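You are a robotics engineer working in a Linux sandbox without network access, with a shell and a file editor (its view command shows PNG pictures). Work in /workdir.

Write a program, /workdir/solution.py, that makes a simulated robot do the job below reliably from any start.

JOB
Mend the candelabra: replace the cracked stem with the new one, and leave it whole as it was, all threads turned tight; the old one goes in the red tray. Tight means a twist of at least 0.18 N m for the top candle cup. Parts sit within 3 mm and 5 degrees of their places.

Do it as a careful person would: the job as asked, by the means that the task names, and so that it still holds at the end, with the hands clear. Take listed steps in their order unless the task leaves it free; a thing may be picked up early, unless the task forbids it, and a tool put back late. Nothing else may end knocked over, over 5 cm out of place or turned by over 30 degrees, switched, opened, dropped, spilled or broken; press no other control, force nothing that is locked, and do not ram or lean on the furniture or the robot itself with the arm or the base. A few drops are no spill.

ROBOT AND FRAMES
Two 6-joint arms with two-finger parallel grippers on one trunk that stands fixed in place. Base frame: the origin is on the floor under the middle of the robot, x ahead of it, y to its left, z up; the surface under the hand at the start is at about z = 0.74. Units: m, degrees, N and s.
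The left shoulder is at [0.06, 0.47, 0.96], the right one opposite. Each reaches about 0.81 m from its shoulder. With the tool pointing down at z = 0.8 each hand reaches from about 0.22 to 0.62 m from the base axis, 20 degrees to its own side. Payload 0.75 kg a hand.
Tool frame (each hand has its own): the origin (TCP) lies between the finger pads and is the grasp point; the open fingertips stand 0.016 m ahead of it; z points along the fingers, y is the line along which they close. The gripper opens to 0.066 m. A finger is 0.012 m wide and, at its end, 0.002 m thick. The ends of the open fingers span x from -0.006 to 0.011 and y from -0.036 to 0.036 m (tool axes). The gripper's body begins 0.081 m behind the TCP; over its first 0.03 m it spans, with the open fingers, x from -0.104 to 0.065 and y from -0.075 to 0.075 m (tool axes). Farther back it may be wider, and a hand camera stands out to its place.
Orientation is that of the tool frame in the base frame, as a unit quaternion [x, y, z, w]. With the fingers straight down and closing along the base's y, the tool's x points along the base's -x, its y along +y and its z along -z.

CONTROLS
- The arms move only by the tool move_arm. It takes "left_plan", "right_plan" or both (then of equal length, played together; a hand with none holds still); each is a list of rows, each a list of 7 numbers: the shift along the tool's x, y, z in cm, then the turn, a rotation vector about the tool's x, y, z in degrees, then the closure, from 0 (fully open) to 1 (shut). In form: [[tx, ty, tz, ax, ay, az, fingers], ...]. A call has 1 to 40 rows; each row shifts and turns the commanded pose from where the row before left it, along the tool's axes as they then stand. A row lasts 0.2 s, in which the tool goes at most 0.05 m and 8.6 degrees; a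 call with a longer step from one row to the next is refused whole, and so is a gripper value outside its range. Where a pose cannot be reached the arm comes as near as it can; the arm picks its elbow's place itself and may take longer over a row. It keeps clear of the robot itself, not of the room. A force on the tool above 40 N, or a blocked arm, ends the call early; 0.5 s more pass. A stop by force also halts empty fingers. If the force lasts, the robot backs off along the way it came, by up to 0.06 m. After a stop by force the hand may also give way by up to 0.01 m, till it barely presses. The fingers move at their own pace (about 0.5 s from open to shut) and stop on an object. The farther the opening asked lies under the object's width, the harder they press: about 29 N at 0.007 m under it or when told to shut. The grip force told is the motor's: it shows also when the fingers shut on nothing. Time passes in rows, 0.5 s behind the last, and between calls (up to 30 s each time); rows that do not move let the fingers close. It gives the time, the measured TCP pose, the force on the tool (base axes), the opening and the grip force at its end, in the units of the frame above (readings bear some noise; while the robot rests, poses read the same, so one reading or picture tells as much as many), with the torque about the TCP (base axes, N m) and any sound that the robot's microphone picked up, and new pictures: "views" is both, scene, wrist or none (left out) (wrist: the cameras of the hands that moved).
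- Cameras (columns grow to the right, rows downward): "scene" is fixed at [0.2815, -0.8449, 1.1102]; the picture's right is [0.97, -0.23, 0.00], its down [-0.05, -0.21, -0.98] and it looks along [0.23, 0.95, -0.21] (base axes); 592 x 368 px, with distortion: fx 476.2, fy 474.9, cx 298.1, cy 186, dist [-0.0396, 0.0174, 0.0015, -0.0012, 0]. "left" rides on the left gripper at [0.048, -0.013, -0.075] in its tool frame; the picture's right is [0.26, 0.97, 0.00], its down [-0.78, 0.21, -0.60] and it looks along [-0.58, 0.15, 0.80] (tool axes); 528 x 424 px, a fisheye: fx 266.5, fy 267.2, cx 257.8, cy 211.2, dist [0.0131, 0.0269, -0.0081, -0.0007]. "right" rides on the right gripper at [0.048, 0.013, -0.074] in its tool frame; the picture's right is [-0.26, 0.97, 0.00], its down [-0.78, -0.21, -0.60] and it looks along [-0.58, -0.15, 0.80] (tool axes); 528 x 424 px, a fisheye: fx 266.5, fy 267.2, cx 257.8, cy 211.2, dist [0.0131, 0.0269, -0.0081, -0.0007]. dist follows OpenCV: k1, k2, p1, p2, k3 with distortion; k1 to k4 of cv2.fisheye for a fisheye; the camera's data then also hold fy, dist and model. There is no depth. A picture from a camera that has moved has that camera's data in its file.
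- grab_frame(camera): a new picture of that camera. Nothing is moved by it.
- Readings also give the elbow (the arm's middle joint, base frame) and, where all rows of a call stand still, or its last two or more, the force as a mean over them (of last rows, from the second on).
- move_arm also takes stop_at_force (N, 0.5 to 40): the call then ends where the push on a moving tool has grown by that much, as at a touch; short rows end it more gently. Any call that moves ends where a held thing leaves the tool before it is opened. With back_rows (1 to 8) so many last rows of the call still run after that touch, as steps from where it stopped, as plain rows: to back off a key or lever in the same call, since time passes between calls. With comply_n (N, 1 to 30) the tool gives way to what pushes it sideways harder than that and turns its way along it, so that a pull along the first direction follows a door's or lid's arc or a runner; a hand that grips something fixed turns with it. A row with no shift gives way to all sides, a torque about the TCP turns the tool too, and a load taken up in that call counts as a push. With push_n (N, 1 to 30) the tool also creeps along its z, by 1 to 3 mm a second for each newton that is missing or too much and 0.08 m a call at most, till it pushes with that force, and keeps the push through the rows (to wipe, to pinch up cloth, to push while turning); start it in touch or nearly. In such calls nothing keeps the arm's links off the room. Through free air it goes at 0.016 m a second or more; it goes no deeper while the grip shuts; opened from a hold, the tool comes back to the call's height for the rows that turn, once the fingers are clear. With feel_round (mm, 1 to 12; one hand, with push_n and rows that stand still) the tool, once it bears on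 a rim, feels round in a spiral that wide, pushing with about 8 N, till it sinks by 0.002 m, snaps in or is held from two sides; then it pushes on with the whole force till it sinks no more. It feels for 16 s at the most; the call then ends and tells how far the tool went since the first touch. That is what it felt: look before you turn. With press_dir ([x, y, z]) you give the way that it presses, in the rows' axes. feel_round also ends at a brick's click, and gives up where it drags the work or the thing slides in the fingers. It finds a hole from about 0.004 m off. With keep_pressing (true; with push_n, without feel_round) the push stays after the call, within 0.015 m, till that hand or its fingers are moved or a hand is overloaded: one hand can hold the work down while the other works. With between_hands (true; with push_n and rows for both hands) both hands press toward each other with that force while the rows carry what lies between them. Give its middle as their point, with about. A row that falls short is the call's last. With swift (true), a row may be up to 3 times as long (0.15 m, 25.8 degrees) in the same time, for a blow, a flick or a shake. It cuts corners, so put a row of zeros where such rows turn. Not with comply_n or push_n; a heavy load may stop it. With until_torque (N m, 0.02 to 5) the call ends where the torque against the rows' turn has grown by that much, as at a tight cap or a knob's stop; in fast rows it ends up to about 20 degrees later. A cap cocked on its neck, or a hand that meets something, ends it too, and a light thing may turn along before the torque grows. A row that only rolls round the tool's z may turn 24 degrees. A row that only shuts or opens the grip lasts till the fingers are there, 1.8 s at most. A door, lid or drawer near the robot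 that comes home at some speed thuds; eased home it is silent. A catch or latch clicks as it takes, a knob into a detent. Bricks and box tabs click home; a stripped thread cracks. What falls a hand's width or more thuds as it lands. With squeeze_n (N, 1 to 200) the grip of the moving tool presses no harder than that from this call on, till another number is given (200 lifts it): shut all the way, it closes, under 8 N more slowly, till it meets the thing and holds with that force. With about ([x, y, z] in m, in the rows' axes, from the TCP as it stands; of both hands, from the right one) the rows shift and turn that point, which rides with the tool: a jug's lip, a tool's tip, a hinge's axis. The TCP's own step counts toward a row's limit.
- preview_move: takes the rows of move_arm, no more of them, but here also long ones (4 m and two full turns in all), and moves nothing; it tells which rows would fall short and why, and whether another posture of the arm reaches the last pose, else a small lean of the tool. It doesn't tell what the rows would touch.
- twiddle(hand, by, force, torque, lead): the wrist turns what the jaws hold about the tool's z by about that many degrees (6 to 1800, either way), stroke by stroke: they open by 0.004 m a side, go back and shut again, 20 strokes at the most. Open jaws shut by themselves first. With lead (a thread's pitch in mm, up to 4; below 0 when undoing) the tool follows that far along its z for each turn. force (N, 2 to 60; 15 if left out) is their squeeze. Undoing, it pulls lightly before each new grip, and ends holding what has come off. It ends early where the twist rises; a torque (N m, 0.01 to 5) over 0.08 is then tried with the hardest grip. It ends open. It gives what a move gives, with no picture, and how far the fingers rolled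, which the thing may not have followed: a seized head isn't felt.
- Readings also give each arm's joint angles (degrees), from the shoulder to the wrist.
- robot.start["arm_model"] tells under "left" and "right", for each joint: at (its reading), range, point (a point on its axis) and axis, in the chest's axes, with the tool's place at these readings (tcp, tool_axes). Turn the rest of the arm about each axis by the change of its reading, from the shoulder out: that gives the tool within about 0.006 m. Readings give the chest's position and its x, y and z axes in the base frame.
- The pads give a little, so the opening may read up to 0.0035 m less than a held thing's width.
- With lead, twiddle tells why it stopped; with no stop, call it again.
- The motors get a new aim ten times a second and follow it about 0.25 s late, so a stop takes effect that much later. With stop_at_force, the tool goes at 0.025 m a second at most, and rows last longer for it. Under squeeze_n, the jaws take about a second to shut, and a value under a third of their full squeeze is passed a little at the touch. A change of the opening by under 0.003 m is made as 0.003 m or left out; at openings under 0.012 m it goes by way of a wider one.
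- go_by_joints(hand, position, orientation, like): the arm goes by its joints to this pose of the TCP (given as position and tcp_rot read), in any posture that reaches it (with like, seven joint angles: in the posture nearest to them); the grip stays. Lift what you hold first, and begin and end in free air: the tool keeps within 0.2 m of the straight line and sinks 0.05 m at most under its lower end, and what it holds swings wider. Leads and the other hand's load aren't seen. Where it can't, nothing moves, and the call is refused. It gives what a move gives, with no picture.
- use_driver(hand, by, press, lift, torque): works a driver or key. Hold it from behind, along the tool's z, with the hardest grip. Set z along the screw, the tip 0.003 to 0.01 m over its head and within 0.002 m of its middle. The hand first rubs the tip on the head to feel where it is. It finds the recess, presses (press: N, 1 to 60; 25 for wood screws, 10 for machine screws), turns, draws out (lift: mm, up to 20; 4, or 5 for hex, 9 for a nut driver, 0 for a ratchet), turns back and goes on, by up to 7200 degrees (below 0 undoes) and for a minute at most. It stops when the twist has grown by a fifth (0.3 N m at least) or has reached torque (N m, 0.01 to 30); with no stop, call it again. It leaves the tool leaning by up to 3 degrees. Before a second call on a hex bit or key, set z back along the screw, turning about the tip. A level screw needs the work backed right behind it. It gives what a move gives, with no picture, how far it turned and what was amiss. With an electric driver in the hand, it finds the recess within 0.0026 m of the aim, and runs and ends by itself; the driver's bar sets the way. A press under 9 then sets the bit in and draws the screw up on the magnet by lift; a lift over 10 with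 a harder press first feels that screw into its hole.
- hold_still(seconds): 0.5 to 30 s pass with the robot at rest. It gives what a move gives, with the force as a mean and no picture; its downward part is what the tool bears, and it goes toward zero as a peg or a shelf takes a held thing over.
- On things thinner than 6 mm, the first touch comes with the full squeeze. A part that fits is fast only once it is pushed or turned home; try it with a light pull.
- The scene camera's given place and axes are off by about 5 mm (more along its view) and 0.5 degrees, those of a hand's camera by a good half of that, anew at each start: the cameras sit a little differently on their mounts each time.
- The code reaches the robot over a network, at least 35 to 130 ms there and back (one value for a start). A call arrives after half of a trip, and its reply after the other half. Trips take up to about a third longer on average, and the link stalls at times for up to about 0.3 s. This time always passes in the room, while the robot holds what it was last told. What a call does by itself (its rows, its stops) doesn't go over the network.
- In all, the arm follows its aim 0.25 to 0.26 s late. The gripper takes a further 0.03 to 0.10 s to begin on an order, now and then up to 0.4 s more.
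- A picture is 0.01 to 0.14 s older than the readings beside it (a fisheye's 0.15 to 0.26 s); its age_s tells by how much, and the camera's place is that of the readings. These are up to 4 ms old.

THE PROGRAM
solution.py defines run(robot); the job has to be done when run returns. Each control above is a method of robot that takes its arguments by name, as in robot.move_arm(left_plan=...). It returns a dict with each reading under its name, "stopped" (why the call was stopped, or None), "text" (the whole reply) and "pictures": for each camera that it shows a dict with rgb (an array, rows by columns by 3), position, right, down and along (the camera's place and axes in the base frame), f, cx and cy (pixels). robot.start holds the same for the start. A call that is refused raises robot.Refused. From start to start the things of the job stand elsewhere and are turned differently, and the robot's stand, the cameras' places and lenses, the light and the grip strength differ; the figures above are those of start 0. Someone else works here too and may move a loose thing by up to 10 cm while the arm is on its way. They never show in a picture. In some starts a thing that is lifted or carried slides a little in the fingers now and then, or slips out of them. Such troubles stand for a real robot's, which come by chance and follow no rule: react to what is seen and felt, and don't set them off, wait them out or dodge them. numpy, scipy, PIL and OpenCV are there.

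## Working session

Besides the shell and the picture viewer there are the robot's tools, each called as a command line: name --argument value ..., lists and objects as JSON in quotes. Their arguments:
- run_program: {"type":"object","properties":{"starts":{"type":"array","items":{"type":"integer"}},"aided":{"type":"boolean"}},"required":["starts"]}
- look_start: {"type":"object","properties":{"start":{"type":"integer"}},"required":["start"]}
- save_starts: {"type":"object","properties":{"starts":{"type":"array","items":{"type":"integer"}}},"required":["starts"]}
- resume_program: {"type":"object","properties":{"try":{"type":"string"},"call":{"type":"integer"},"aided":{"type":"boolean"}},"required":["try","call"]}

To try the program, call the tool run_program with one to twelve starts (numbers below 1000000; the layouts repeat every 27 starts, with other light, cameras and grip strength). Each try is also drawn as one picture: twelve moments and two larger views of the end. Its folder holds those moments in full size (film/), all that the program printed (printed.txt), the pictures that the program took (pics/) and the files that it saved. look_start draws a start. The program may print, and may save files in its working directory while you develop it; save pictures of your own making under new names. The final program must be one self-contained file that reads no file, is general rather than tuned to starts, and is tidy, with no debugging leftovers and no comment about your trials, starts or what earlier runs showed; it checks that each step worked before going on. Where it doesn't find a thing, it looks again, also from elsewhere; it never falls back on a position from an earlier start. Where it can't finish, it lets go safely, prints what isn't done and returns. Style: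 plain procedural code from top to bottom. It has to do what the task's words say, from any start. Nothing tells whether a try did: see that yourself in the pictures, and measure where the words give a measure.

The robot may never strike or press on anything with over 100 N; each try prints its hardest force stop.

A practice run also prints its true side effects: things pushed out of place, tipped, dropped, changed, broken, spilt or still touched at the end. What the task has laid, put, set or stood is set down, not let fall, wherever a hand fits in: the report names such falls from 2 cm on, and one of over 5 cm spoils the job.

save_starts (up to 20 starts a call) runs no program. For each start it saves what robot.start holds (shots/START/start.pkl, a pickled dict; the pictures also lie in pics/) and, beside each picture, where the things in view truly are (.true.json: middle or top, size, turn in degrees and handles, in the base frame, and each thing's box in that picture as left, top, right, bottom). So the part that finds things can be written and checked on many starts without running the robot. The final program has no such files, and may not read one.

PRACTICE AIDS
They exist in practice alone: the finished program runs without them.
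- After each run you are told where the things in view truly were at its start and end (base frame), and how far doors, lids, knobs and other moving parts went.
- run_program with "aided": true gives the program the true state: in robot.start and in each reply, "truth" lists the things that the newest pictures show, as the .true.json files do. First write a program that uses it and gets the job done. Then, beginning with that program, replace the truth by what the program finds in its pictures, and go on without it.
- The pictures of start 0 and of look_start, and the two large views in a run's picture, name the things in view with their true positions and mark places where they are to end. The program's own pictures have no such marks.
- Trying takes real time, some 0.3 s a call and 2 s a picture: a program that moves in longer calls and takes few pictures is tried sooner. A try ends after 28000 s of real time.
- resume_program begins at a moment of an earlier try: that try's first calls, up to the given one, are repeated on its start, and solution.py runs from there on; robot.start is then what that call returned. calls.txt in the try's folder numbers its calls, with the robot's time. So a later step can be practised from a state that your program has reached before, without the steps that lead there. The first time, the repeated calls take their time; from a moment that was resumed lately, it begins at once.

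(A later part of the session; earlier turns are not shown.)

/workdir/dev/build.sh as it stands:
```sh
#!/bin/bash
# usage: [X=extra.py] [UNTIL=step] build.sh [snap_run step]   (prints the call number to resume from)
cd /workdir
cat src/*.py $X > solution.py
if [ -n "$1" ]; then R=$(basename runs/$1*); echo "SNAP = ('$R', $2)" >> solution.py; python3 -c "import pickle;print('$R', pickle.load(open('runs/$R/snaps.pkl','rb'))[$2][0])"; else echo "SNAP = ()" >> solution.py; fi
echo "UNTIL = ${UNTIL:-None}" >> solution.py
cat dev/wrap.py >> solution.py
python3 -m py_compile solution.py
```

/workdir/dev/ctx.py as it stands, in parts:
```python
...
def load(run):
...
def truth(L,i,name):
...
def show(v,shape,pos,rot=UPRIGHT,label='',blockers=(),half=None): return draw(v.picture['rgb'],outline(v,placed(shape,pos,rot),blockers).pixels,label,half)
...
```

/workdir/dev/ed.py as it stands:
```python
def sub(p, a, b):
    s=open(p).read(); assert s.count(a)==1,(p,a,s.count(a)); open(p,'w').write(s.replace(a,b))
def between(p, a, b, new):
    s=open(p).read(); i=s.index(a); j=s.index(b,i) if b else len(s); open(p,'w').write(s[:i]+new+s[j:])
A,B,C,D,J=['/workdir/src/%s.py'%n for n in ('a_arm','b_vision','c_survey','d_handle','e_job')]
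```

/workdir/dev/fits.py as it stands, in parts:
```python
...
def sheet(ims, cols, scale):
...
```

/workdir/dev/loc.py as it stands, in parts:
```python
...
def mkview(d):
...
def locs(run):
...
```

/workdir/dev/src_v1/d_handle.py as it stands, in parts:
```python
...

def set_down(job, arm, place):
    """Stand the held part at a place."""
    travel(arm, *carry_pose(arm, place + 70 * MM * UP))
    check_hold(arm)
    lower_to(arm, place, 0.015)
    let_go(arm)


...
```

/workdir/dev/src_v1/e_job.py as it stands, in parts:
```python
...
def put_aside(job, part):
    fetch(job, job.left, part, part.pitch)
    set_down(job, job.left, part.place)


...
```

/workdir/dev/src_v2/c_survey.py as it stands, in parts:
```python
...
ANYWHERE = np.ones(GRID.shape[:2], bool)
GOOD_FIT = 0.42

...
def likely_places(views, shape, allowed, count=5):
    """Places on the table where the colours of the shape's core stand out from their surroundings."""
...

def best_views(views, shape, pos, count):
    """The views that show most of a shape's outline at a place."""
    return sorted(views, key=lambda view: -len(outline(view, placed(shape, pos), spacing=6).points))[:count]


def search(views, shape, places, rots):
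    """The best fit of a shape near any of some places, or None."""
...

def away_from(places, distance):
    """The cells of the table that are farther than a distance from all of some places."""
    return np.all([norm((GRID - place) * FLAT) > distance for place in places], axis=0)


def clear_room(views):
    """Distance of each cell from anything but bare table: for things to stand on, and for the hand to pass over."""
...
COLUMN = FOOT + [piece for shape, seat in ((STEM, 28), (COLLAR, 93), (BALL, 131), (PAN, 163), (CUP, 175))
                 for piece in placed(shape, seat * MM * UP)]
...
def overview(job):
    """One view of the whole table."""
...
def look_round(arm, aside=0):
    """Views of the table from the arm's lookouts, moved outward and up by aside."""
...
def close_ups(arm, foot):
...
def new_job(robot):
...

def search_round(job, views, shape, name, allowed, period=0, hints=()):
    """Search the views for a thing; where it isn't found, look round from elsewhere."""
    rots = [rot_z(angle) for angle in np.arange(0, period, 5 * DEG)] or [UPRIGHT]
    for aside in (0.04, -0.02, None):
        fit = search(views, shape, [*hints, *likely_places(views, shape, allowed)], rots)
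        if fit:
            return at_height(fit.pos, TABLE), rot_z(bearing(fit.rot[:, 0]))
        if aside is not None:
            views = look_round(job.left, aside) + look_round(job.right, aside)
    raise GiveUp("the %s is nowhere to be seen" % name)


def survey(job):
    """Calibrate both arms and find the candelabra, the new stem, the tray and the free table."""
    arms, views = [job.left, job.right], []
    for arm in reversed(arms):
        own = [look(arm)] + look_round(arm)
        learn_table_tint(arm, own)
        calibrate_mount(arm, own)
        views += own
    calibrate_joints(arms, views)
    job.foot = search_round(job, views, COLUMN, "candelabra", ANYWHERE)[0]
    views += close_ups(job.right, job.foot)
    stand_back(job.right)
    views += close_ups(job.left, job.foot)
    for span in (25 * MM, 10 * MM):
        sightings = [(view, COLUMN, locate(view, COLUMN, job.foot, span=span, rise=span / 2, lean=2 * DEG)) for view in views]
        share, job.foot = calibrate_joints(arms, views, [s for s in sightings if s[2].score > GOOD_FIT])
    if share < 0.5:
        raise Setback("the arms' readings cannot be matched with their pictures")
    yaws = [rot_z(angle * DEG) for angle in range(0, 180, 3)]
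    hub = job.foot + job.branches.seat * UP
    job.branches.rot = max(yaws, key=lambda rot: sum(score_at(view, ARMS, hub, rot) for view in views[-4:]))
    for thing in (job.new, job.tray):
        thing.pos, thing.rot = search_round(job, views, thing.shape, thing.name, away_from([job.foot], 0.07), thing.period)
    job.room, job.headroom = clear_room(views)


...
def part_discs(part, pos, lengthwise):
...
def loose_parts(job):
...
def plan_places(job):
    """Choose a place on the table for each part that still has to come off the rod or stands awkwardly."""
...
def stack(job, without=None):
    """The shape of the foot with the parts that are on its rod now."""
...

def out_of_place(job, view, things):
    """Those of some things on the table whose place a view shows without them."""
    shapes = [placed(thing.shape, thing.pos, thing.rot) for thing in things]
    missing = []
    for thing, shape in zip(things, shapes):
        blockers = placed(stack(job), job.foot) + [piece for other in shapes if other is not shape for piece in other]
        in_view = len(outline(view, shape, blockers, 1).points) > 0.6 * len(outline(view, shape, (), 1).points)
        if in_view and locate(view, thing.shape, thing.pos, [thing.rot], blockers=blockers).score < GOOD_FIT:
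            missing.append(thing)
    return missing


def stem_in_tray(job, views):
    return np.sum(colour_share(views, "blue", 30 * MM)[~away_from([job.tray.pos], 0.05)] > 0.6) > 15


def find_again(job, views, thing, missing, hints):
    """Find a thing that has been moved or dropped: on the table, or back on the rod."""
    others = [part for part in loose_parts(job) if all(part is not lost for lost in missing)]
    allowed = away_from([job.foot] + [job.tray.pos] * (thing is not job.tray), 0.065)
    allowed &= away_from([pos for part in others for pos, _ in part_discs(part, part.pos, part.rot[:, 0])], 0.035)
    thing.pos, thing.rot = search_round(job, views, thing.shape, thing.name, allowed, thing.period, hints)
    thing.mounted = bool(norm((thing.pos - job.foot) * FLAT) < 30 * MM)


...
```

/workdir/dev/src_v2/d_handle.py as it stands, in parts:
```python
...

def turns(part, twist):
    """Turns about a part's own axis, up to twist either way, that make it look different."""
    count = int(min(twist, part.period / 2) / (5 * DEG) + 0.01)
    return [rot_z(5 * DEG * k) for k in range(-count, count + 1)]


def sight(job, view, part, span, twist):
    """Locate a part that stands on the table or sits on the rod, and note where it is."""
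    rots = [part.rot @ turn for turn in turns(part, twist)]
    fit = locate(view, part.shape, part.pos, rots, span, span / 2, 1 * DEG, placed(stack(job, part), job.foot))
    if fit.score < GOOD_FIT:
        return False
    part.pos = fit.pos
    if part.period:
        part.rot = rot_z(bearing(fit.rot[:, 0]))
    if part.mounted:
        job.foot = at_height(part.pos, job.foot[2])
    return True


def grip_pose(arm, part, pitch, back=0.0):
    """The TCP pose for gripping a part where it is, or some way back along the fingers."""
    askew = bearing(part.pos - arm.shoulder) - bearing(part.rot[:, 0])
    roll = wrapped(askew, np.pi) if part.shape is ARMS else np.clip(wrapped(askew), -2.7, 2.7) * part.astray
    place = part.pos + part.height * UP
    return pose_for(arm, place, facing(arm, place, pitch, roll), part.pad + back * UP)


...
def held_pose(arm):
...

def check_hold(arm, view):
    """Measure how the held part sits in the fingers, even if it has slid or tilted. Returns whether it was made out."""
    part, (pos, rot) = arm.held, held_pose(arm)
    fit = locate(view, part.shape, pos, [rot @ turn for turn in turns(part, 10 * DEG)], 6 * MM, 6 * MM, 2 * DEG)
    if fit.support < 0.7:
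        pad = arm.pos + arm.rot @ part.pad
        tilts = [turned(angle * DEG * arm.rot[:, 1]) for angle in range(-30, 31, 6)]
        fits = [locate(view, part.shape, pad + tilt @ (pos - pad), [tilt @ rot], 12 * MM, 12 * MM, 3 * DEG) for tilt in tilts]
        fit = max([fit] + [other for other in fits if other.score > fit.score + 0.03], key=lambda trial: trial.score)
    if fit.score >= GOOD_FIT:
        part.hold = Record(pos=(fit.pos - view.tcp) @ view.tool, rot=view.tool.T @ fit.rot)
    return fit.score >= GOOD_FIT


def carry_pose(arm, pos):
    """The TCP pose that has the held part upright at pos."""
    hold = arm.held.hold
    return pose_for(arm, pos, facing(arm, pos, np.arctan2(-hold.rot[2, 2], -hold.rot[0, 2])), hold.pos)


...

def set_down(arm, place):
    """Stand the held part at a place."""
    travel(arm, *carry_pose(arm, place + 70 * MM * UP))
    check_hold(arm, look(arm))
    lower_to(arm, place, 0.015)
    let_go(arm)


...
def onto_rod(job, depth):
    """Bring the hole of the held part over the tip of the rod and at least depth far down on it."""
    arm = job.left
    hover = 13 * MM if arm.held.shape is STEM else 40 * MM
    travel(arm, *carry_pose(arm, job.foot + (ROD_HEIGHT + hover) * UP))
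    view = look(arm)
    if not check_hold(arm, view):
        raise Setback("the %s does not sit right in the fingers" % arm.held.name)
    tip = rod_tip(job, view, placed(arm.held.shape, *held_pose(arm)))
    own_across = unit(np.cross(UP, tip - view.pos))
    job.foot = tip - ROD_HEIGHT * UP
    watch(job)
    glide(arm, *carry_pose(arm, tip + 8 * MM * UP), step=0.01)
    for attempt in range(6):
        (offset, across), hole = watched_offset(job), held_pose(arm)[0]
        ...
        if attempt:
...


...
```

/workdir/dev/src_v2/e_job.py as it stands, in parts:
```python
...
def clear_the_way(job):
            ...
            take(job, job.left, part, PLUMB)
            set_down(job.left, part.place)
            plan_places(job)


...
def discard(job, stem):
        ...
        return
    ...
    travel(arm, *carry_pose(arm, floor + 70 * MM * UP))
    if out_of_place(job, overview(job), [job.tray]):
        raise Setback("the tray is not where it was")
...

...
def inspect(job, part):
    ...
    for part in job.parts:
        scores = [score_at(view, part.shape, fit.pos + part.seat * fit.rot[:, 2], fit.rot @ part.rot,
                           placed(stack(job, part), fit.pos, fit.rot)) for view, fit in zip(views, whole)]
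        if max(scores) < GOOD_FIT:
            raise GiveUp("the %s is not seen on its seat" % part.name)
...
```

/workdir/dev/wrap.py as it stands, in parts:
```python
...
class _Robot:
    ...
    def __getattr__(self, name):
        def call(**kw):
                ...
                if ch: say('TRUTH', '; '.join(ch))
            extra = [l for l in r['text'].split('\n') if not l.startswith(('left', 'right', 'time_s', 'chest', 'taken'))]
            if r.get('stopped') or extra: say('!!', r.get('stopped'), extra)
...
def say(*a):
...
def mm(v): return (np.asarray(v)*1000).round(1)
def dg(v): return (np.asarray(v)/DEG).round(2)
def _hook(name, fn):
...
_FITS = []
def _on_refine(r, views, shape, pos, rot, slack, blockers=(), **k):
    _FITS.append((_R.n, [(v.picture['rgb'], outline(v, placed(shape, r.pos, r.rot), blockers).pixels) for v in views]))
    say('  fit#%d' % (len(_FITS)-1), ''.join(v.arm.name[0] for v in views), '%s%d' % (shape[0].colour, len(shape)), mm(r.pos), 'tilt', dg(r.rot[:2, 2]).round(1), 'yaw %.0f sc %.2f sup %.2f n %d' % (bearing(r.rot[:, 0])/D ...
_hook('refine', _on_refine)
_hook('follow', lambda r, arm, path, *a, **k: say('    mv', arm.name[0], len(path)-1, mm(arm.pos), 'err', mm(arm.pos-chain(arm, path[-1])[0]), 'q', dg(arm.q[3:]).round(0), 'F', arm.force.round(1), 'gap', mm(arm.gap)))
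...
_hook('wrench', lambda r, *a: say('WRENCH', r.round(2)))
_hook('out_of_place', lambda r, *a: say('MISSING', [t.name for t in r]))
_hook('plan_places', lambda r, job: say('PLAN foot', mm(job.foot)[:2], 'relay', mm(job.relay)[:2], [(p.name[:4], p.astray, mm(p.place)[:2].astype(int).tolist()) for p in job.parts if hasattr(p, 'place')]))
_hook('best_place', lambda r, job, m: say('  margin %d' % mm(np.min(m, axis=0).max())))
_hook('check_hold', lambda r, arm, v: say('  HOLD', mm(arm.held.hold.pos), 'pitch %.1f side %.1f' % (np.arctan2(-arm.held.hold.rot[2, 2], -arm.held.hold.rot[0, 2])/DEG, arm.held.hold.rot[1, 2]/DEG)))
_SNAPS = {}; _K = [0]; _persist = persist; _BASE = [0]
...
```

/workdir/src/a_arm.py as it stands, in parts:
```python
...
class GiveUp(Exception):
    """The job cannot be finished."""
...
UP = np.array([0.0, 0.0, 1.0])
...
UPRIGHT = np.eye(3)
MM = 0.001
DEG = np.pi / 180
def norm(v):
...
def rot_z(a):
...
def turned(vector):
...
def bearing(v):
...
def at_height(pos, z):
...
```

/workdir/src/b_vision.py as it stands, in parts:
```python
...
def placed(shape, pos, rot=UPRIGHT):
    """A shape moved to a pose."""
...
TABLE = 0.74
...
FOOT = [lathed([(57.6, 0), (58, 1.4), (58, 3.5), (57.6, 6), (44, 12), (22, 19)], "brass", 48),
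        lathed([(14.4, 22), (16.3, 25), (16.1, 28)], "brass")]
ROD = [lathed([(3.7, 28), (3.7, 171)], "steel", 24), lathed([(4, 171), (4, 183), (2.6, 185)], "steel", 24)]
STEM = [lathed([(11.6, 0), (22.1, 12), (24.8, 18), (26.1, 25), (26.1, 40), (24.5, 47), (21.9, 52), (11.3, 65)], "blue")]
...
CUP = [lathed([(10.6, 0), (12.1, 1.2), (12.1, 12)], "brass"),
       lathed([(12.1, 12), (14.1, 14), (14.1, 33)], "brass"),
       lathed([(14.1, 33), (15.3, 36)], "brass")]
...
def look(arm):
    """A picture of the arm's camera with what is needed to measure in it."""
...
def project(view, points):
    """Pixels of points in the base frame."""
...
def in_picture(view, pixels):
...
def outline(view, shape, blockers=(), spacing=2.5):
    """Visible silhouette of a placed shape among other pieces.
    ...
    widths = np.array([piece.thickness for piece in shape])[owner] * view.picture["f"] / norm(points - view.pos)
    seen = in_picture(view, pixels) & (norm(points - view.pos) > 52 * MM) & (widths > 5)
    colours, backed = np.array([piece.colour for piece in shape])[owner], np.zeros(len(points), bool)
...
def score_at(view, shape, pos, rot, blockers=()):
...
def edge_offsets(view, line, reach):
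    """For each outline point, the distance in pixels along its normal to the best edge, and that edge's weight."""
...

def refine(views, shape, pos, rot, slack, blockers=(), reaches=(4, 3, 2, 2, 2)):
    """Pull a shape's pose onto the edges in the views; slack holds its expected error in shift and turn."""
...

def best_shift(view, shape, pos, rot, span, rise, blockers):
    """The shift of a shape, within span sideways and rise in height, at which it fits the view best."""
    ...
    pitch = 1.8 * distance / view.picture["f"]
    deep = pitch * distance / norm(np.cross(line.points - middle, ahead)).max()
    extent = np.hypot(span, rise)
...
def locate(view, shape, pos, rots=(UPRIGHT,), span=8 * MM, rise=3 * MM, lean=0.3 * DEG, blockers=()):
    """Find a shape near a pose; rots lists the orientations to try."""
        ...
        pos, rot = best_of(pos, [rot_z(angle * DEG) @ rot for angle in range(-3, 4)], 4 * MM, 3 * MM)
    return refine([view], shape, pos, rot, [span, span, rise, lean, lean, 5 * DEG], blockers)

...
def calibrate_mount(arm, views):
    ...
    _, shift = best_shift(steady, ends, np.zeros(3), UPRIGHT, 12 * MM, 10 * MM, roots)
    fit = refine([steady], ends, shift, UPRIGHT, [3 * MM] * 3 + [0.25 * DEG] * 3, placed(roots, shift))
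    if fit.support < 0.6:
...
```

```bash
cd /workdir && python3 - <<'E'
exec(open('dev/ed.py').read())
sub(B,''' & (norm(points - view.pos) > 52 * MM) & (widths > 5)''',''' & (norm(points - view.pos) > 52 * MM)''')
between(B,'def refine(','def best_shift(','''def refine(view, shape, pos, rot, slack, blockers):
    """Pull a shape's pose onto the edges in a view; slack holds its expected error in shift and turn."""
    moved, support = np.zeros(6), 0.0
    prior = 1 / np.square(slack)
    for reach in (4, 3, 2, 2, 2):
        line = outline(view, placed(shape, pos, rot), blockers)
        if len(line.points) < 12:
            return Record(pos=pos, rot=rot, score=0.0, support=0.0, count=0)
        offset, weight = edge_offsets(view, line, reach)
        slope = ((project(view, line.points + 1e-5 * np.eye(3)[:, None]) - line.pixels) * line.normals).sum(2).T / 1e-5
        slope = np.hstack([slope, np.cross(line.points - pos, slope)])
        support = np.mean(weight * (abs(offset) < 1))
        weight = weight / (1 + (offset / (0.4 * reach)) ** 2) ** 2
        change = np.linalg.solve(np.diag(prior) + slope.T @ (slope * weight[:, None]), slope.T @ (offset * weight) - prior * moved)
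        moved += change
        pos, rot = pos + change[:3], turned(change[3:]) @ rot
    score = (score_at(view, shape, pos, rot, blockers) + support) / 2
    return Record(pos=pos, rot=rot, score=score, support=support, count=len(line.points))


''')
sub(B,"refine([view], shape","refine(view, shape"); sub(B,"refine([steady], ends","refine(steady, ends")
sub(B,"deep = pitch * distance /","deep = 0.7 * pitch * distance /")
sub(C,"GOOD_FIT = 0.42","GOOD_FIT = 0.5")
between(C,'def best_views(','def away_from(','''def seen_near(views, shape, place, rots, blockers):
    """The pose of a shape near a place, and its mean score, in the views that show most of it there."""
    views = sorted(views, key=lambda view: -len(outline(view, placed(shape, place), blockers, 4).points))[:3]
    fits = [locate(view, shape, place, rots, 22 * MM, 8 * MM, blockers=blockers) for view in views]
    scores, counts = np.array([(fit.score, fit.count) for fit in fits]).T
    return Record(pos=np.average([fit.pos for fit in fits], axis=0, weights=(scores ** 4 * counts) ** 2 + 1e-12),
                  rot=fits[scores.argmax()].rot, score=scores.sum() / max(np.count_nonzero(counts), 1.4))


''')
between(C,'def search_round(','def survey(','''def search(job, views, thing, allowed, blockers=()):
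    """Find a thing on the table in some views; where they don't show it, look round from elsewhere."""
    rots = [rot_z(angle) for angle in np.arange(0, thing.period, 5 * DEG)] or [UPRIGHT]
    for aside in (0.04, -0.02, None):
        fits = [seen_near(views, thing.shape, place, rots, blockers) for place in likely_places(views, thing.shape, allowed)]
        if any(fit.score > GOOD_FIT for fit in fits):
            fit = max(fits, key=lambda trial: trial.score)
            return at_height(fit.pos, TABLE), rot_z(bearing(fit.rot[:, 0]))
        if aside is not None:
            views = look_round(job.left, aside) + look_round(job.right, aside)
    raise GiveUp("the %s is nowhere to be seen" % thing.name)


''')
sub(C,'''job.foot = search_round(job, views, COLUMN, "candelabra", ANYWHERE)[0]''','''job.foot = search(job, views, Record(name="candelabra", shape=COLUMN, period=0), ANYWHERE)[0]''')
sub(C,'''search_round(job, views, thing.shape, thing.name, away_from([job.foot], 0.07), thing.period)''','''search(job, views, thing, away_from([job.foot], 0.07), placed(stack(job), job.foot))''')
between(C,'def out_of_place(','def stem_in_tray(','''def surroundings(job, *without):
    """The placed shapes of the candelabra and of the parts on the table, but for some."""
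    parts = [part for part in job.parts if all(part is not other for other in without)]
    return placed(FOOT + ROD, job.foot) + [piece for part in parts for piece in placed(
        part.shape, job.foot + part.seat * UP if part.mounted else part.pos, part.rot)]


def out_of_place(job, view, thing):
    """Whether a view shows the place of a thing on the table without it."""
    shape, blockers = placed(thing.shape, thing.pos, thing.rot), surroundings(job, thing)
    framed = all(in_picture(view, project(view, piece.points)).all() for piece in shape)
    shown = len(outline(view, shape, blockers, 1).points)
    if not framed or shown < max(45, 0.7 * len(outline(Record(**dict(vars(view), fingers=[])), shape, (), 1).points)):
        return False
    return locate(view, thing.shape, thing.pos, [thing.rot], 12 * MM, 6 * MM, blockers=blockers).score < GOOD_FIT


''')
between(C,'def find_again(',None,'''def find_again(job, views, thing, missing):
    """Find a thing that has been moved or dropped on the table."""
    others = [part for part in loose_parts(job) if all(part is not lost for lost in missing)]
    allowed = away_from([job.foot] + [job.tray.pos] * (thing is not job.tray), 0.065)
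    allowed &= away_from([pos for part in others for pos, _ in part_discs(part, part.pos, part.rot[:, 0])], 0.035)
    thing.pos, thing.rot = search(job, views, thing, allowed, surroundings(job, *missing))


def find_foot(job, views, doubtful):
    shape = [piece for piece in stack(job, doubtful) if piece.colour != "steel"]
    fit = seen_near(views, shape, job.foot, [UPRIGHT], ())
    job.foot = fit.pos if fit.score > GOOD_FIT else search(job, views, Record(name="candelabra", shape=shape, period=0), ANYWHERE)[0]


def take_stock(job, doubtful=None):
    """Check from above that all things are where they are believed to be; if not, find them and plan anew."""
    view = overview(job)
    missing = [thing for thing in [job.tray] + loose_parts(job) if thing is not doubtful and out_of_place(job, view, thing)]
    if not missing and all(part is not doubtful for part in job.parts):
        return
    views = [view] + look_round(job.left) + look_round(job.right)
    find_foot(job, views, doubtful)
    if doubtful is job.old and stem_in_tray(job, views):
        job.parts = [part for part in job.parts if part is not job.old]
    if any(part is doubtful for part in job.parts):
        views += close_ups(job.left, job.foot)
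        rots = [doubtful.rot @ turn for turn in turns(doubtful, 90 * DEG)]
        fit = seen_near(views, doubtful.shape, job.foot + doubtful.seat * UP, rots, surroundings(job, doubtful))
        doubtful.mounted, doubtful.rot = fit.score > GOOD_FIT, rot_z(bearing(fit.rot[:, 0]))
        missing += [doubtful] * (not doubtful.mounted)
    for index, thing in enumerate(missing):
        find_again(job, views, thing, missing[index:])
    job.room, job.headroom = clear_room(views)
    plan_places(job)
''')
sub(J,"out_of_place(job, overview(job), [job.tray])","out_of_place(job, overview(job), job.tray)")
between(D,'def sight(','def grip_pose(','''def sight(job, view, part, span, twist):
    """Locate a part that stands on the table or sits on the rod, and note where it is."""
    pos, rots = part.pos, [part.rot @ turn for turn in turns(part, twist)]
    if part.mounted:
        pos = job.foot + part.seat * UP
    if part.mounted and part is job.cup:  # the pan under it has the clearer outline
        if not sight(job, view, job.pan, span, 15 * DEG):
            return False
        pos, span = job.pan.pos + (part.seat - job.pan.seat + 4 * MM) * UP, 2 * MM
    fit = locate(view, part.shape, pos, rots, span, 6 * MM, 1 * DEG, surroundings(job, part))
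    if fit.score < GOOD_FIT:
        return False
    part.pos = fit.pos
    if part.period:
        part.rot = rot_z(bearing(fit.rot[:, 0]))
    if part.mounted and part is not job.cup:
        job.foot = at_height(part.pos, np.clip(part.pos[2] - part.seat, TABLE - 4 * MM, TABLE + 4 * MM))
    return True


''')
w='dev/wrap.py'
between(w,"def _on_refine","_hook('refine'",'''def _on_refine(r, v, shape, pos, rot, slack, blockers=(), **k):
    _FITS.append((_R.n, [(v.picture['rgb'], outline(v, placed(shape, r.pos, r.rot), blockers).pixels)]))
    say('  fit#%d' % (len(_FITS)-1), v.arm.name[0], '%s%d' % (shape[0].colour, len(shape)), mm(r.pos), 'tilt', dg(r.rot[:2, 2]).round(1), 'yaw %.0f sc %.2f sup %.2f n %d' % (bearing(r.rot[:, 0])/DEG, r.score, r.support, r.count))
''')
sub(w,"lambda r, *a: say('MISSING', [t.name for t in r]))","lambda r, j, v, t: r and say('MISSING', t.name))")
sub(w,"if not l.startswith(('left', 'right', 'time_s', 'chest', 'taken'))]","if 'out of reach' in l or not l.startswith(('left', 'right', 'time_s', 'chest', 'taken'))]")
sub(w,"(p.name[:4], p.astray,","(p.name[:4], int(p.astray),")
E
cat > dev/t7.py <<'E'
exec(open('/workdir/dev/loc.py').read())
import time
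ims=[]
for run in sys.argv[1:]:
    job,_,_=load(run)
    for k,e in enumerate(locs(run)):
        if e['by'][0]!='sight' or e['args']['shape'] is not CUP or e['fit'].pos[2]<.8: continue
        v=mkview(e['view']); o=e['fit']; job.foot=at_height(job.foot,job.foot[2]); t=time.time()
        ok=sight(job,v,job.cup,14*MM if run=='019' else e['args']['span'],0); B=surroundings(job,job.cup)
        f=refine(v,CUP,job.cup.pos,UPRIGHT,[2*MM]*3+[DEG]*3,B)
        print(run,k,e['call'],ok,mm(o.pos),'pan',mm(job.pan.pos),'cup',mm(job.cup.pos-job.pan.pos),'%.2f %.2f %.1fs'%(f.score,f.support,time.time()-t))
        ims.append(show(v,CUP,job.cup.pos,UPRIGHT,'%s %d'%(run,e['call']),B))
sheet(ims[::2],6,0.4)
E
python3 dev/t7.py 016 019 023
```

```text
016 71 25 True [441.1  38.9 916.7] pan [444.   36.5 901.9] cup [-2.7  2.2 14. ] 0.77 0.87 0.3s
016 72 28 True [440.7  39.3 916.7] pan [440.6  39.3 905. ] cup [-0.1  0.1 11.6] 0.81 0.93 0.3s
016 73 34 True [442.7  37.9 915.6] pan [442.9  37.9 906. ] cup [ 0.2 -0.1 11.7] 0.81 0.85 0.3s
016 74 42 True [442.8  38.1 915.9] pan [441.2  37.8 905.7] cup [ 2.1  0.1 10.3] 0.73 0.80 0.4s
016 75 48 True [443.6  37.6 917. ] pan [443.9  37.9 906.1] cup [-0.1 -0.1 11.8] 0.75 0.78 0.3s
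016 76 54 True [444.5  37.5 920.1] pan [443.5  37.4 905.1] cup [ 0.8  0.2 15.2] 0.78 0.86 0.3s
016 77 62 True [447.   32.  923.1] pan [446.6  31.9 907.5] cup [ 0.3  0.2 14.6] 0.76 0.76 0.3s
016 78 68 True [448.1  31.6 922.4] pan [447.8  31.4 905.1] cup [ 0.4  0.1 17. ] 0.80 0.86 0.3s
016 79 73 True [448.5  31.1 922.3] pan [448.4  30.7 904.8] cup [ 0.   0.4 17.3] 0.79 0.84 0.3s
016 80 79 True [448.3  31.6 925.2] pan [447.7  31.4 905.8] cup [ 0.6  0.1 19.4] 0.79 0.83 0.3s
019 18 73 True [446.1  29.8 925.3] pan [445.6  30.4 906.9] cup [ 0.6 -0.6 18.3] 0.91 0.95 0.5s
019 19 80 True [446.1  29.8 924. ] pan [445.6  30.4 907.6] cup [ 0.5 -0.6 16.4] 0.87 0.90 0.5s
019 20 86 True [445.7  30.  921.8] pan [445.3  30.8 902.6] cup [ 0.4 -0.9 19.2] 0.88 0.91 0.5s
019 21 95 True [445.1  30.2 921.7] pan [444.7  30.9 907.2] cup [ 0.5 -0.7 14.5] 0.87 0.90 0.5s
019 22 101 True [445.4  29.7 920.4] pan [444.8  30.3 905.4] cup [ 0.6 -0.6 14.9] 0.87 0.92 0.6s
019 23 107 True [445.3  29.3 919.3] pan [444.8  29.9 907. ] cup [ 0.6 -0.6 12.3] 0.88 0.91 0.6s
019 24 115 True [444.5  30.2 918.3] pan [443.9  31.  906.4] cup [ 0.7 -0.8 12. ] 0.85 0.88 0.6s
019 25 122 True [442.6  30.5 916.5] pan [442.8  30.  905. ] cup [-0.4  0.6 11.5] 0.78 0.86 0.7s
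023 71 27 True [381.3 350.5 907.5] pan [376.5 352.2 906.3] cup [-1.5 -0.3 12. ] 0.77 0.83 0.2s
023 72 30 True [379.2 351.8 907.6] pan [374.7 351.8 908.6] cup [ 0.2 -0.1 11.1] 0.78 0.84 0.5s
023 73 32 True [378.  349.4 908. ] pan [376.3 351.8 907.3] cup [-1.2  0.5 12.5] 0.87 0.92 0.5s
023 74 57 True [372.9 350.2 908.2] pan [376.3 350.5 906.2] cup [ 1.1  1.4 13.1] 0.73 0.80 0.4s
023 75 63 True [372.7 351.3 909.2] pan [376.  351.7 909.2] cup [ 0.6  0.8 11.7] 0.74 0.79 0.4s
023 76 70 True [372.7 352.4 910.8] pan [374.7 353.3 910.5] cup [ 1.5  0.5 11.6] 0.72 0.78 0.4s
023 77 75 True [372.5 352.9 912.4] pan [375.5 354.4 909.4] cup [ 0.2  0.3 13.5] 0.72 0.78 0.4s
023 78 81 True [371.7 355.2 912.7] pan [374.6 355.6 908.3] cup [ 0.7  0.5 15.6] 0.73 0.79 0.4s
023 79 88 True [371.6 355.7 913.9] pan [374.  356.9 908.1] cup [ 1.2  0.4 17. ] 0.74 0.82 0.4s
023 81 97 True [374.4 357.8 912.6] pan [374.3 357.8 906.4] cup [-1.7 -0.4 17.4] 0.75 0.75 0.3s
023 82 100 True [381.7 357.5 911. ] pan [374.  357.3 908.2] cup [-1.3  0.4 17.5] 0.78 0.85 0.4s
023 83 103 True [389.1 358.2 910.4] pan [375.4 357.8 908.5] cup [-0.6  0.  17.5] 0.76 0.83 0.4s
023 122 128 True [379.1 355.7 913.8] pan [372.7 357.8 907.7] cup [-1.4  0.2 21.3] 0.82 0.89 0.3s
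023 123 131 True [381.3 357.9 910. ] pan [372.  357.8 908.8] cup [ 0.4  0.1 16.6] 0.74 0.79 0.4s
023 124 134 True [389.4 359.  910. ] pan [375.8 358.1 908.5] cup [-0.7 -0.  17.6] 0.75 0.83 0.4s
023 163 159 True [377.3 355.4 916.1] pan [374.1 357.5 907. ] cup [-1.7  0.  17.2] 0.79 0.83 0.2s
023 164 162 True [375.8 357.9 915.1] pan [372.  357.6 908.8] cup [ 0.3  0.1 17.1] 0.77 0.85 0.4s
023 165 165 True [370.4 356.3 915.2] pan [375.3 357.9 908.5] cup [-0.5  0.2 17.5] 0.78 0.85 0.4s
```

View /workdir/dev/m.png

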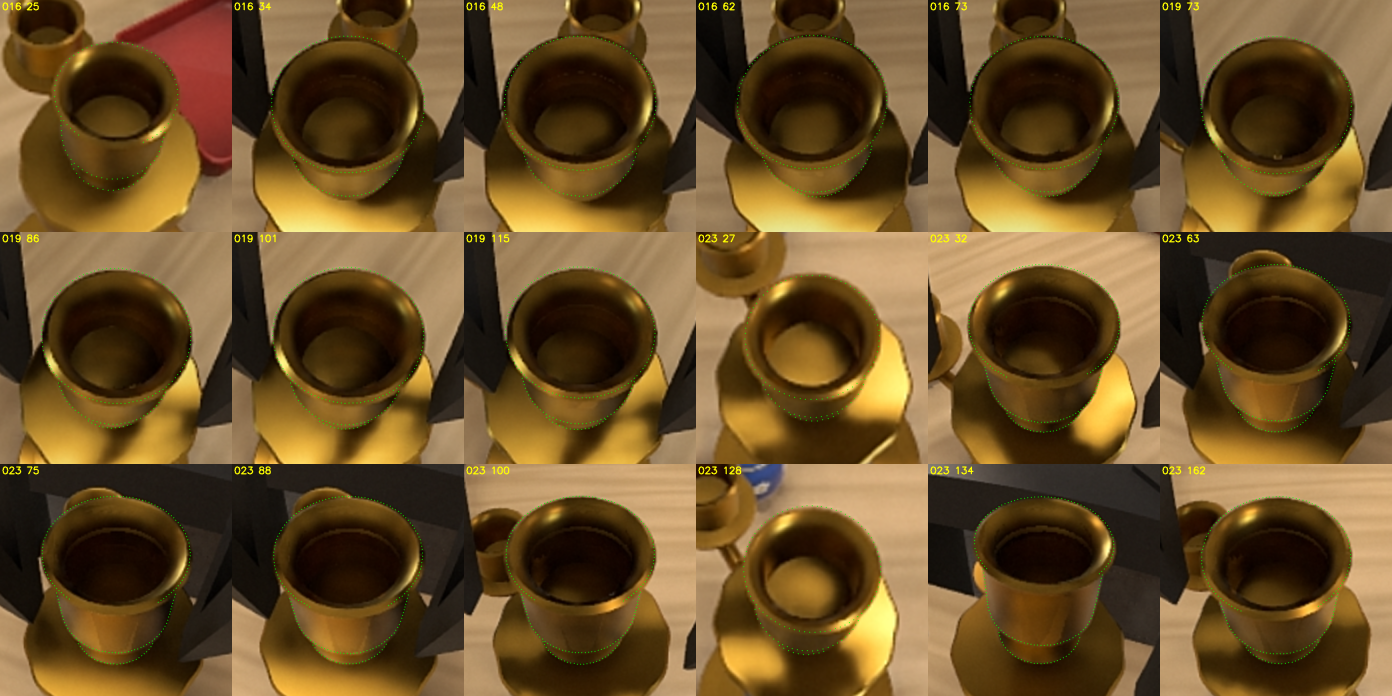

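```bash
cd /workdir && python3 - <<'E'
exec(open('dev/ed.py').read())
sub(D,"+ 4 * MM) * UP, 2 * MM","+ 4 * MM) * UP, 3 * MM")
between(D,'def check_hold(','def carry_pose(','''def check_hold(job, arm, view):
    """Measure how the held part sits in the fingers, even if it has slid or tilted. Returns whether it was made out."""
    part, (pos, rot), others = arm.held, held_pose(arm), surroundings(job, arm.held)
    fit = locate(view, part.shape, pos, [rot @ turn for turn in turns(part, 10 * DEG)], 6 * MM, 6 * MM, 2 * DEG, others)
    if fit.support < 0.7:
        pad = arm.pos + arm.rot @ part.pad
        tilts = [turned(angle * DEG * arm.rot[:, 1]) for angle in range(-30, 31, 6)]
        fits = [locate(view, part.shape, pad + tilt @ (pos - pad), [tilt @ rot], 12 * MM, 12 * MM, 3 * DEG, others) for tilt in tilts]
        fit = max([fit] + [other for other in fits if other.score > fit.score + 0.08], key=lambda trial: trial.score)
    if fit.score >= GOOD_FIT:
        part.hold = Record(pos=(fit.pos - view.tcp) @ view.tool, rot=view.tool.T @ fit.rot)
    return fit.score >= GOOD_FIT


''')
sub(D,"def set_down(arm, place):","def set_down(job, arm, place):")
sub(D,"    check_hold(arm, look(arm))","    check_hold(job, arm, look(arm))")
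sub(D,"not check_hold(arm, view)","not check_hold(job, arm, view)")
s=open(J).read().replace("set_down(job.left,","set_down(job, job.left,").replace("set_down(arm,","set_down(job, arm,"); open(J,'w').write(s)
between(J,"        scores = [score_at(view, part.shape","        if max(scores)",'''        scores = [locate(view, part.shape, fit.pos + part.seat * fit.rot[:, 2], [fit.rot @ part.rot], 2 * MM, 2 * MM,
                         blockers=placed(stack(job, part), fit.pos, fit.rot)).score for view, fit in zip(views, whole)]
''')
# turns() is needed by the survey part as well
s=open(D).read(); i=s.index('def turns('); j=s.index('def sight('); t=s[i:j]; open(D,'w').write(s[:i]+s[j:])
sub(C,"def surroundings(",t+"def surroundings(")
E
cat > dev/t8.py <<'E'
exec(open('/workdir/dev/ctx.py').read())
import time
for run in sys.argv[1:]:
    d=glob.glob('/workdir/runs/%s*'%run)[0]; L=pickle.load(open(d+'/log.pkl','rb'))
    class R:
        start=L[0][2]; n=0
        def __getattr__(s,name):
            def call(**k): s.n+=1; assert L[s.n][0]==name; return L[s.n][2]
            return call
    _sn=seen_near
    def seen_near(*a):
        r=_sn(*a); print('  ',a[1][0].colour,mm(a[2]),mm(r.pos),'%.2f'%r.score); return r
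    t=time.time(); job=new_job(R()); survey(job); seen_near=_sn
    print(run,mm(job.foot),mm(job.new.pos),mm(job.tray.pos),[truth(L,25,n)['centre'] for n in ('foot','new','tray')],time.time()-t)
E
python3 dev/t8.py 016 023; cat > dev/t9.py <<'E'
exec(open('/workdir/dev/ctx.py').read())
job,L,view=load('023')
for p in job.parts[2:]:
    t=truth(L,330,p.name.split()[-1]); p.mounted=False; p.pos=at_height(t['centre'],TABLE); p.rot=rot_z(t['yaw']*DEG)
job.foot=np.array([.372,.357,.742])
for first in (332,412,459):
    views=[view(i) for i in range(first,first+15,2)]
    print([ (t.name,out_of_place(job,views[0],t)) for t in [job.tray]+loose_parts(job)])
    sh=[piece for piece in stack(job, job.old) if piece.colour != "steel"]
    f=seen_near(views,sh,job.foot,[UPRIGHT],()); print('foot',mm(f.pos),f.score)
    f=seen_near(views,STEM,job.foot+job.old.seat*UP,[UPRIGHT],surroundings(job,job.old)); print('stem',mm(f.pos),f.score)
    for p in job.parts[1:]+[job.tray]:
        rots=[rot_z(a) for a in np.arange(0,p.period,5*DEG)] or [UPRIGHT]
        others=[q for q in loose_parts(job) if q is not p]
        allowed=away_from([job.foot]+[job.tray.pos]*(p is not job.tray),0.065)&away_from([pos for q in others for pos,_ in part_discs(q,q.pos,q.rot[:,0])],0.035)
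        print(p.name,mm(p.pos),[(mm(f.pos-p.pos).round(0).tolist(),round(float(f.score),2)) for f in [seen_near(views,p.shape,pl,rots,surroundings(job,p)) for pl in likely_places(views,p.shape,allowed)]])
E
time python3 dev/t9.py
```

```text
[('tray', np.False_), ('new stem', np.False_), ('collar', np.False_), ('arm piece', np.False_), ('ball', False), ('drip pan', False), ('candle cup', np.False_)]
foot [371.3 359.4 742.5] 0.6944436503720747
stem [372.  361.1 767.8] 0.7900409724920859
new stem [529.9 382.7 740. ] [([3.0, 1.0, -5.0], 0.85), ([-1.0, 0.0, -3.0], 0.56), ([11.0, 9.0, -7.0], 0.3), ([-164.0, 54.0, -2.0], 0.12), ([1.0, 55.0, 7.0], 0.18)]
collar [557. 240. 740.] [([3.0, 2.0, -0.0], 0.95), ([-246.0, 387.0, -3.0], 0.32), ([-200.0, 393.0, -3.0], 0.28), ([-95.0, 379.0, 0.0], 0.21), ([230.0, -300.0, -2.0], 0.44)]
arm piece [451. 202. 740.] [([2.0, 2.0, 1.0], 0.81), ([61.0, -32.0, -2.0], 0.29), ([-57.0, 55.0, -4.0], 0.33), ([-134.0, 411.0, -6.0], 0.26), ([316.0, -280.0, 5.0], 0.27)]
ball [386.  45. 740.] [([3.0, 3.0, 1.0], 0.87), ([27.0, -425.0, -2.0], 0.33), ([369.0, 71.0, -2.0], 0.43), ([-61.0, -417.0, -3.0], 0.26), ([23.0, -412.0, -0.0], 0.42)]
drip pan [325. -27. 740.] [([3.0, 4.0, 6.0], 0.89), ([-5.0, 664.0, -2.0], 0.22), ([137.0, 648.0, -9.0], 0.31), ([7.0, -3.0, -4.0], 0.82), ([25.0, 664.0, -2.0], 0.36)]
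candle cup [401. 129. 740.] [([3.0, 4.0, -1.0], 0.76), ([350.0, -198.0, -3.0], 0.24), ([60.0, 468.0, 1.0], 0.35), ([47.0, 474.0, -1.0], 0.3), ([70.0, 573.0, 7.0], 0.21)]
tray [563.6   9.9 740. ] [([-4.0, -3.0, 4.0], 0.92), ([-5.0, -4.0, 5.0], 0.67), ([-4.0, -2.0, 3.0], 0.86), ([19.0, -14.0, -12.0], 0.67), ([-4.0, -3.0, 4.0], 0.92)]
[('tray', np.False_), ('new stem', np.False_), ('collar', np.False_), ('arm piece', np.False_), ('ball', False), ('drip pan', False), ('candle cup', np.False_)]
foot [371.8 359.8 742.4] 0.6940498493956632
stem [372.9 361.4 768. ] 0.7990704378017174
new stem [529.9 382.7 740. ] [([2.0, 1.0, -5.0], 0.84), ([12.0, 9.0, -6.0], 0.3), ([-1.0, 0.0, -2.0], 0.56), ([-151.0, 54.0, 2.0], 0.18), ([-141.0, 130.0, 8.0], 0.07)]
collar [557. 240. 740.] [([3.0, 3.0, 0.0], 0.95), ([-245.0, 387.0, -3.0], 0.31), ([-87.0, 381.0, -7.0], 0.24), ([-87.0, 366.0, 1.0], 0.41), ([231.0, -300.0, -2.0], 0.46)]
arm piece [451. 202. 740.] [([2.0, 3.0, 1.0], 0.78), ([59.0, -33.0, -1.0], 0.29), ([-56.0, 55.0, -4.0], 0.35), ([-133.0, 424.0, -5.0], 0.27), ([320.0, -282.0, 4.0], 0.24)]
ball [386.  45. 740.] [([5.0, 0.0, -2.0], 0.83), ([24.0, -428.0, -1.0], 0.28), ([-62.0, -409.0, -2.0], 0.31), ([370.0, 70.0, -2.0], 0.43), ([24.0, -411.0, -0.0], 0.49)]
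drip pan [325. -27. 740.] [([3.0, 4.0, 6.0], 0.89), ([-4.0, 662.0, -2.0], 0.29), ([8.0, -3.0, -5.0], 0.84), ([131.0, 640.0, 3.0], 0.34), ([28.0, 668.0, -2.0], 0.32)]
candle cup [401. 129. 740.] [([3.0, 4.0, -1.0], 0.75), ([60.0, 467.0, 0.0], 0.34), ([352.0, -199.0, 5.0], 0.33), ([47.0, 474.0, 1.0], 0.31), ([-94.0, 462.0, -1.0], 0.19)]
tray [563.6   9.9 740. ] [([-4.0, -3.0, 4.0], 0.9), ([-5.0, -4.0, 6.0], 0.66), ([-4.0, -2.0, 3.0], 0.83), ([19.0, -15.0, -12.0], 0.71), ([-4.0, -2.0, 4.0], 0.89)]
[('tray', np.False_), ('new stem', np.False_), ('collar', np.False_), ('arm piece', False), ('ball', np.False_), ('drip pan', np.False_), ('candle cup', np.False_)]
foot [371.3 358.7 738.8] 0.6654369949503239
stem [372.7 364.9 764.3] 0.7396920911265341
new stem [529.9 382.7 740. ] [([6.0, 0.0, -4.0], 0.84), ([-132.0, 59.0, 2.0], 0.13), ([4.0, 12.0, -6.0], 0.46), ([4.0, -1.0, -3.0], 0.78), ([-135.0, 101.0, -0.0], 0.15)]
collar [557. 240. 740.] [([6.0, 1.0, -2.0], 0.93), ([-157.0, 40.0, -0.0], 0.0), ([-246.0, 389.0, -3.0], 0.33), ([-29.0, -56.0, -2.0], 0.0), ([-111.0, 409.0, 4.0], 0.37)]
arm piece [451. 202. 740.] [([3.0, 1.0, 1.0], 0.74), ([-57.0, 49.0, -2.0], 0.33), ([53.0, -32.0, -2.0], 0.26), ([-135.0, 425.0, -4.0], 0.24), ([-7.0, 427.0, -3.0], 0.28)]
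ball [386.  45. 740.] [([4.0, 5.0, -2.0], 0.78), ([24.0, -426.0, -1.0], 0.32), ([-60.0, -426.0, -3.0], 0.44), ([369.0, 64.0, 3.0], 0.42), ([34.0, -412.0, -0.0], 0.41)]
drip pan [325. -27. 740.] [([4.0, 3.0, 3.0], 0.79), ([77.0, 309.0, 0.0], 0.1), ([-3.0, 662.0, -1.0], 0.28), ([201.0, 216.0, 0.0], 0.19), ([29.0, 668.0, -2.0], 0.3)]
candle cup [401. 129. 740.] [([4.0, 1.0, 0.0], 0.79), ([-68.0, 196.0, 1.0], 0.39), ([-5.0, 173.0, 1.0], 0.31), ([127.0, 61.0, -0.0], 0.19), ([352.0, -203.0, -5.0], 0.31)]
tray [563.6   9.9 740. ] [([-5.0, -6.0, 5.0], 0.91), ([-4.0, -4.0, 4.0], 0.9), ([-7.0, -9.0, 6.0], 0.66), ([-4.0, -9.0, 8.0], 0.69), ([-2.0, -0.0, 1.0], 0.66)]Traceback (most recent call last):
  File "/workdir/dev/t8.py", line 13, in <module>
    t=time.time(); job=new_job(R()); survey(job); seen_near=_sn
                                     ~~~~~~^^^^^
  File "/workdir/src/c_survey.py", line 152, in survey
    own = [look(arm)] + look_round(arm)
           ~~~~^^^^^
  File "/workdir/src/b_vision.py", line 64, in look
    picture = arm.robot.grab_frame(camera=arm.name)["pictures"][arm.name]
              ~~~~~~~~~~~~~~~~~~~~^^^^^^^^^^^^^^^^^
  File "/workdir/dev/t8.py", line 8, in call
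    def call(**k): s.n+=1; assert L[s.n][0]==name; return L[s.n][2]
                                  ^^^^^^^^^^^^^^^
AssertionError

real	0m36.025s
user	0m35.951s
sys	0m0.209s
```

```bash
cd /workdir && python3 - <<'E'
exec(open('dev/ed.py').read())
sub(C,"GOOD_FIT = 0.5","GOOD_FIT, SURE_FIT = 0.5, 0.58")
sub(C,"if any(fit.score > GOOD_FIT for fit in fits)","if any(fit.score > SURE_FIT for fit in fits)")
sub(C,"doubtful.rot = fit.score > GOOD_FIT","doubtful.rot = fit.score > SURE_FIT")
sub('dev/wrap.py',"lambda r, arm, v: say('  HOLD'","lambda r, job, arm, v: say('  HOLD'")
E
python3 dev/t8.py 023; dev/build.sh
```

```text
   brass [370. 345. 740.] [375.5 351.6 741.8] 0.75
   brass [395. 365. 740.] [375.9 351.9 741. ] 0.75
   brass [425. 375. 740.] [412.3 367.2 739.8] 0.26
   brass [365. 315. 740.] [375.8 351.2 740.8] 0.41
   brass [360. 595. 740.] [376.6 590.8 744.3] 0.20
   blue [535. 390. 740.] [532.1 386.5 737.1] 0.83
   blue [545. 420. 740.] [534.9 389.2 740. ] 0.39
   blue [515. 365. 740.] [533.  387.1 738.4] 0.81
   blue [395. 420. 740.] [407.3 420.4 745.5] 0.22
   blue [640. 545. 740.] [632.4 551.2 739.1] 0.31
   red [565.   5. 740.] [559.9   7.8 743.1] 0.89
   red [595.  10. 740.] [574.4  -1.2 734.1] 0.71
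   red [570.  35. 740.] [561.2   9.3 741.3] 0.74
   red [535.   5. 740.] [560.    8.2 742.7] 0.86
   red [565. -25. 740.] [563.5  -2.9 745. ] 0.55
Traceback (most recent call last):
  File "/workdir/dev/t8.py", line 14, in <module>
    print(run,mm(job.foot),mm(job.new.pos),mm(job.tray.pos),[truth(L,25,n)['centre'] for n in ('foot','new','tray')],time.time()-t)
                                                             ~~~~~~~~~~~~~^^^^^^^^^^
KeyError: 'centre'
```

run_program --starts '[98]' --aided true

```text
start 98: the program ran to its end; ended at 694 s after 411 calls; force stops 0; side effects: none; picture: runs/024_start98/film.png
truly, at the start (base frame, m): candelabra foot middle [0.375, 0.349, 0.833], turned 20.0 degrees; new stem middle [0.526, 0.379, 0.773], turned -99.0 degrees; brass collar middle [0.375, 0.349, 0.84], turned 20.0 degrees; brass arm piece middle [0.375, 0.349, 0.87], turned 20.0 degrees; white china ball middle [0.375, 0.349, 0.887], turned 20.0 degrees; brass drip pan middle [0.375, 0.349, 0.909], turned 20.0 degrees; top candle cup middle [0.375, 0.349, 0.933], turned 20.0 degrees; cracked stem middle [0.375, 0.349, 0.8], turned 20.0 degrees; scrap tray top [0.556, 0.003, 0.744], turned -65.0 degrees; brush middle [0.42, -0.285, 0.784], turned -88.0 degrees; cedar block middle [0.345, -0.285, 0.779], turned -73.0 degrees; folded grey shorts middle [0.386, -0.282, 0.763], turned -89.0 degrees; folded black shorts middle [0.373, -0.292, 0.747], turned -91.0 degrees; cedar ring middle [0.385, 0.655, 0.79], turned -81.0 degrees; folded orange t-shirt middle [0.386, 0.66, 0.771], turned -89.0 degrees; green t-shirt middle [0.62, -0.251, 0.776], its own corners (two of the hem, then the upper outer ends) [[0.541, -0.255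, 0.745], [0.613, -0.247, 0.745], [0.669, -0.349, 0.745], [0.565, -0.174, 0.745]], the middle of its top edge [0.704, -0.274, 0.749], 21% lying open
truly, at the end (base frame, m): candelabra foot middle [0.375, 0.349, 0.833], turned 20.0 degrees; new stem middle [0.321, 0.157, 0.773], turned -138.0 degrees; brass collar middle [0.377, 0.478, 0.747], turned 45.0 degrees; brass arm piece middle [0.466, 0.191, 0.763], turned -35.0 degrees; white china ball middle [0.61, 0.424, 0.756], turned 73.0 degrees; brass drip pan middle [0.389, 0.025, 0.746], turned -10.0 degrees; top candle cup middle [0.557, 0.242, 0.758], turned -67.0 degrees; cracked stem middle [0.558, 0.005, 0.776], turned -31.0 degrees; scrap tray top [0.556, 0.003, 0.744], turned -65.0 degrees; brush middle [0.42, -0.285, 0.784], turned -88.0 degrees; cedar block middle [0.345, -0.285, 0.779], turned -73.0 degrees; folded grey shorts middle [0.386, -0.282, 0.763], turned -89.0 degrees; folded black shorts middle [0.373, -0.292, 0.747], turned -91.0 degrees; cedar ring middle [0.385, 0.655, 0.79], turned -81.0 degrees; folded orange t-shirt middle [0.386, 0.66, 0.771], turned -89.0 degrees; green t-shirt middle [0.62, -0.251, 0.776], its own corners (two of the hem, then the upper outer ends) [[0.541, -0.255, 0.745], [0.613, -0.247, 0.745], [0.669, -0.349, 0.745], [0.565, -0.174, 0.745]], the middle of its top edge [0.704, -0.274, 0.749], 21% lying open
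Setback: the left arm was short of its goal.
Setback: the left arm was short of its goal.
Stopped: there were too many setbacks. Not done: put on the new stem, put on the collar, put on the arm piece, put on the ball, put on the drip pan, put on the candle cup, tighten the candle cup, check all parts up to the candle cup.
 real 1066 s cpu 61
```

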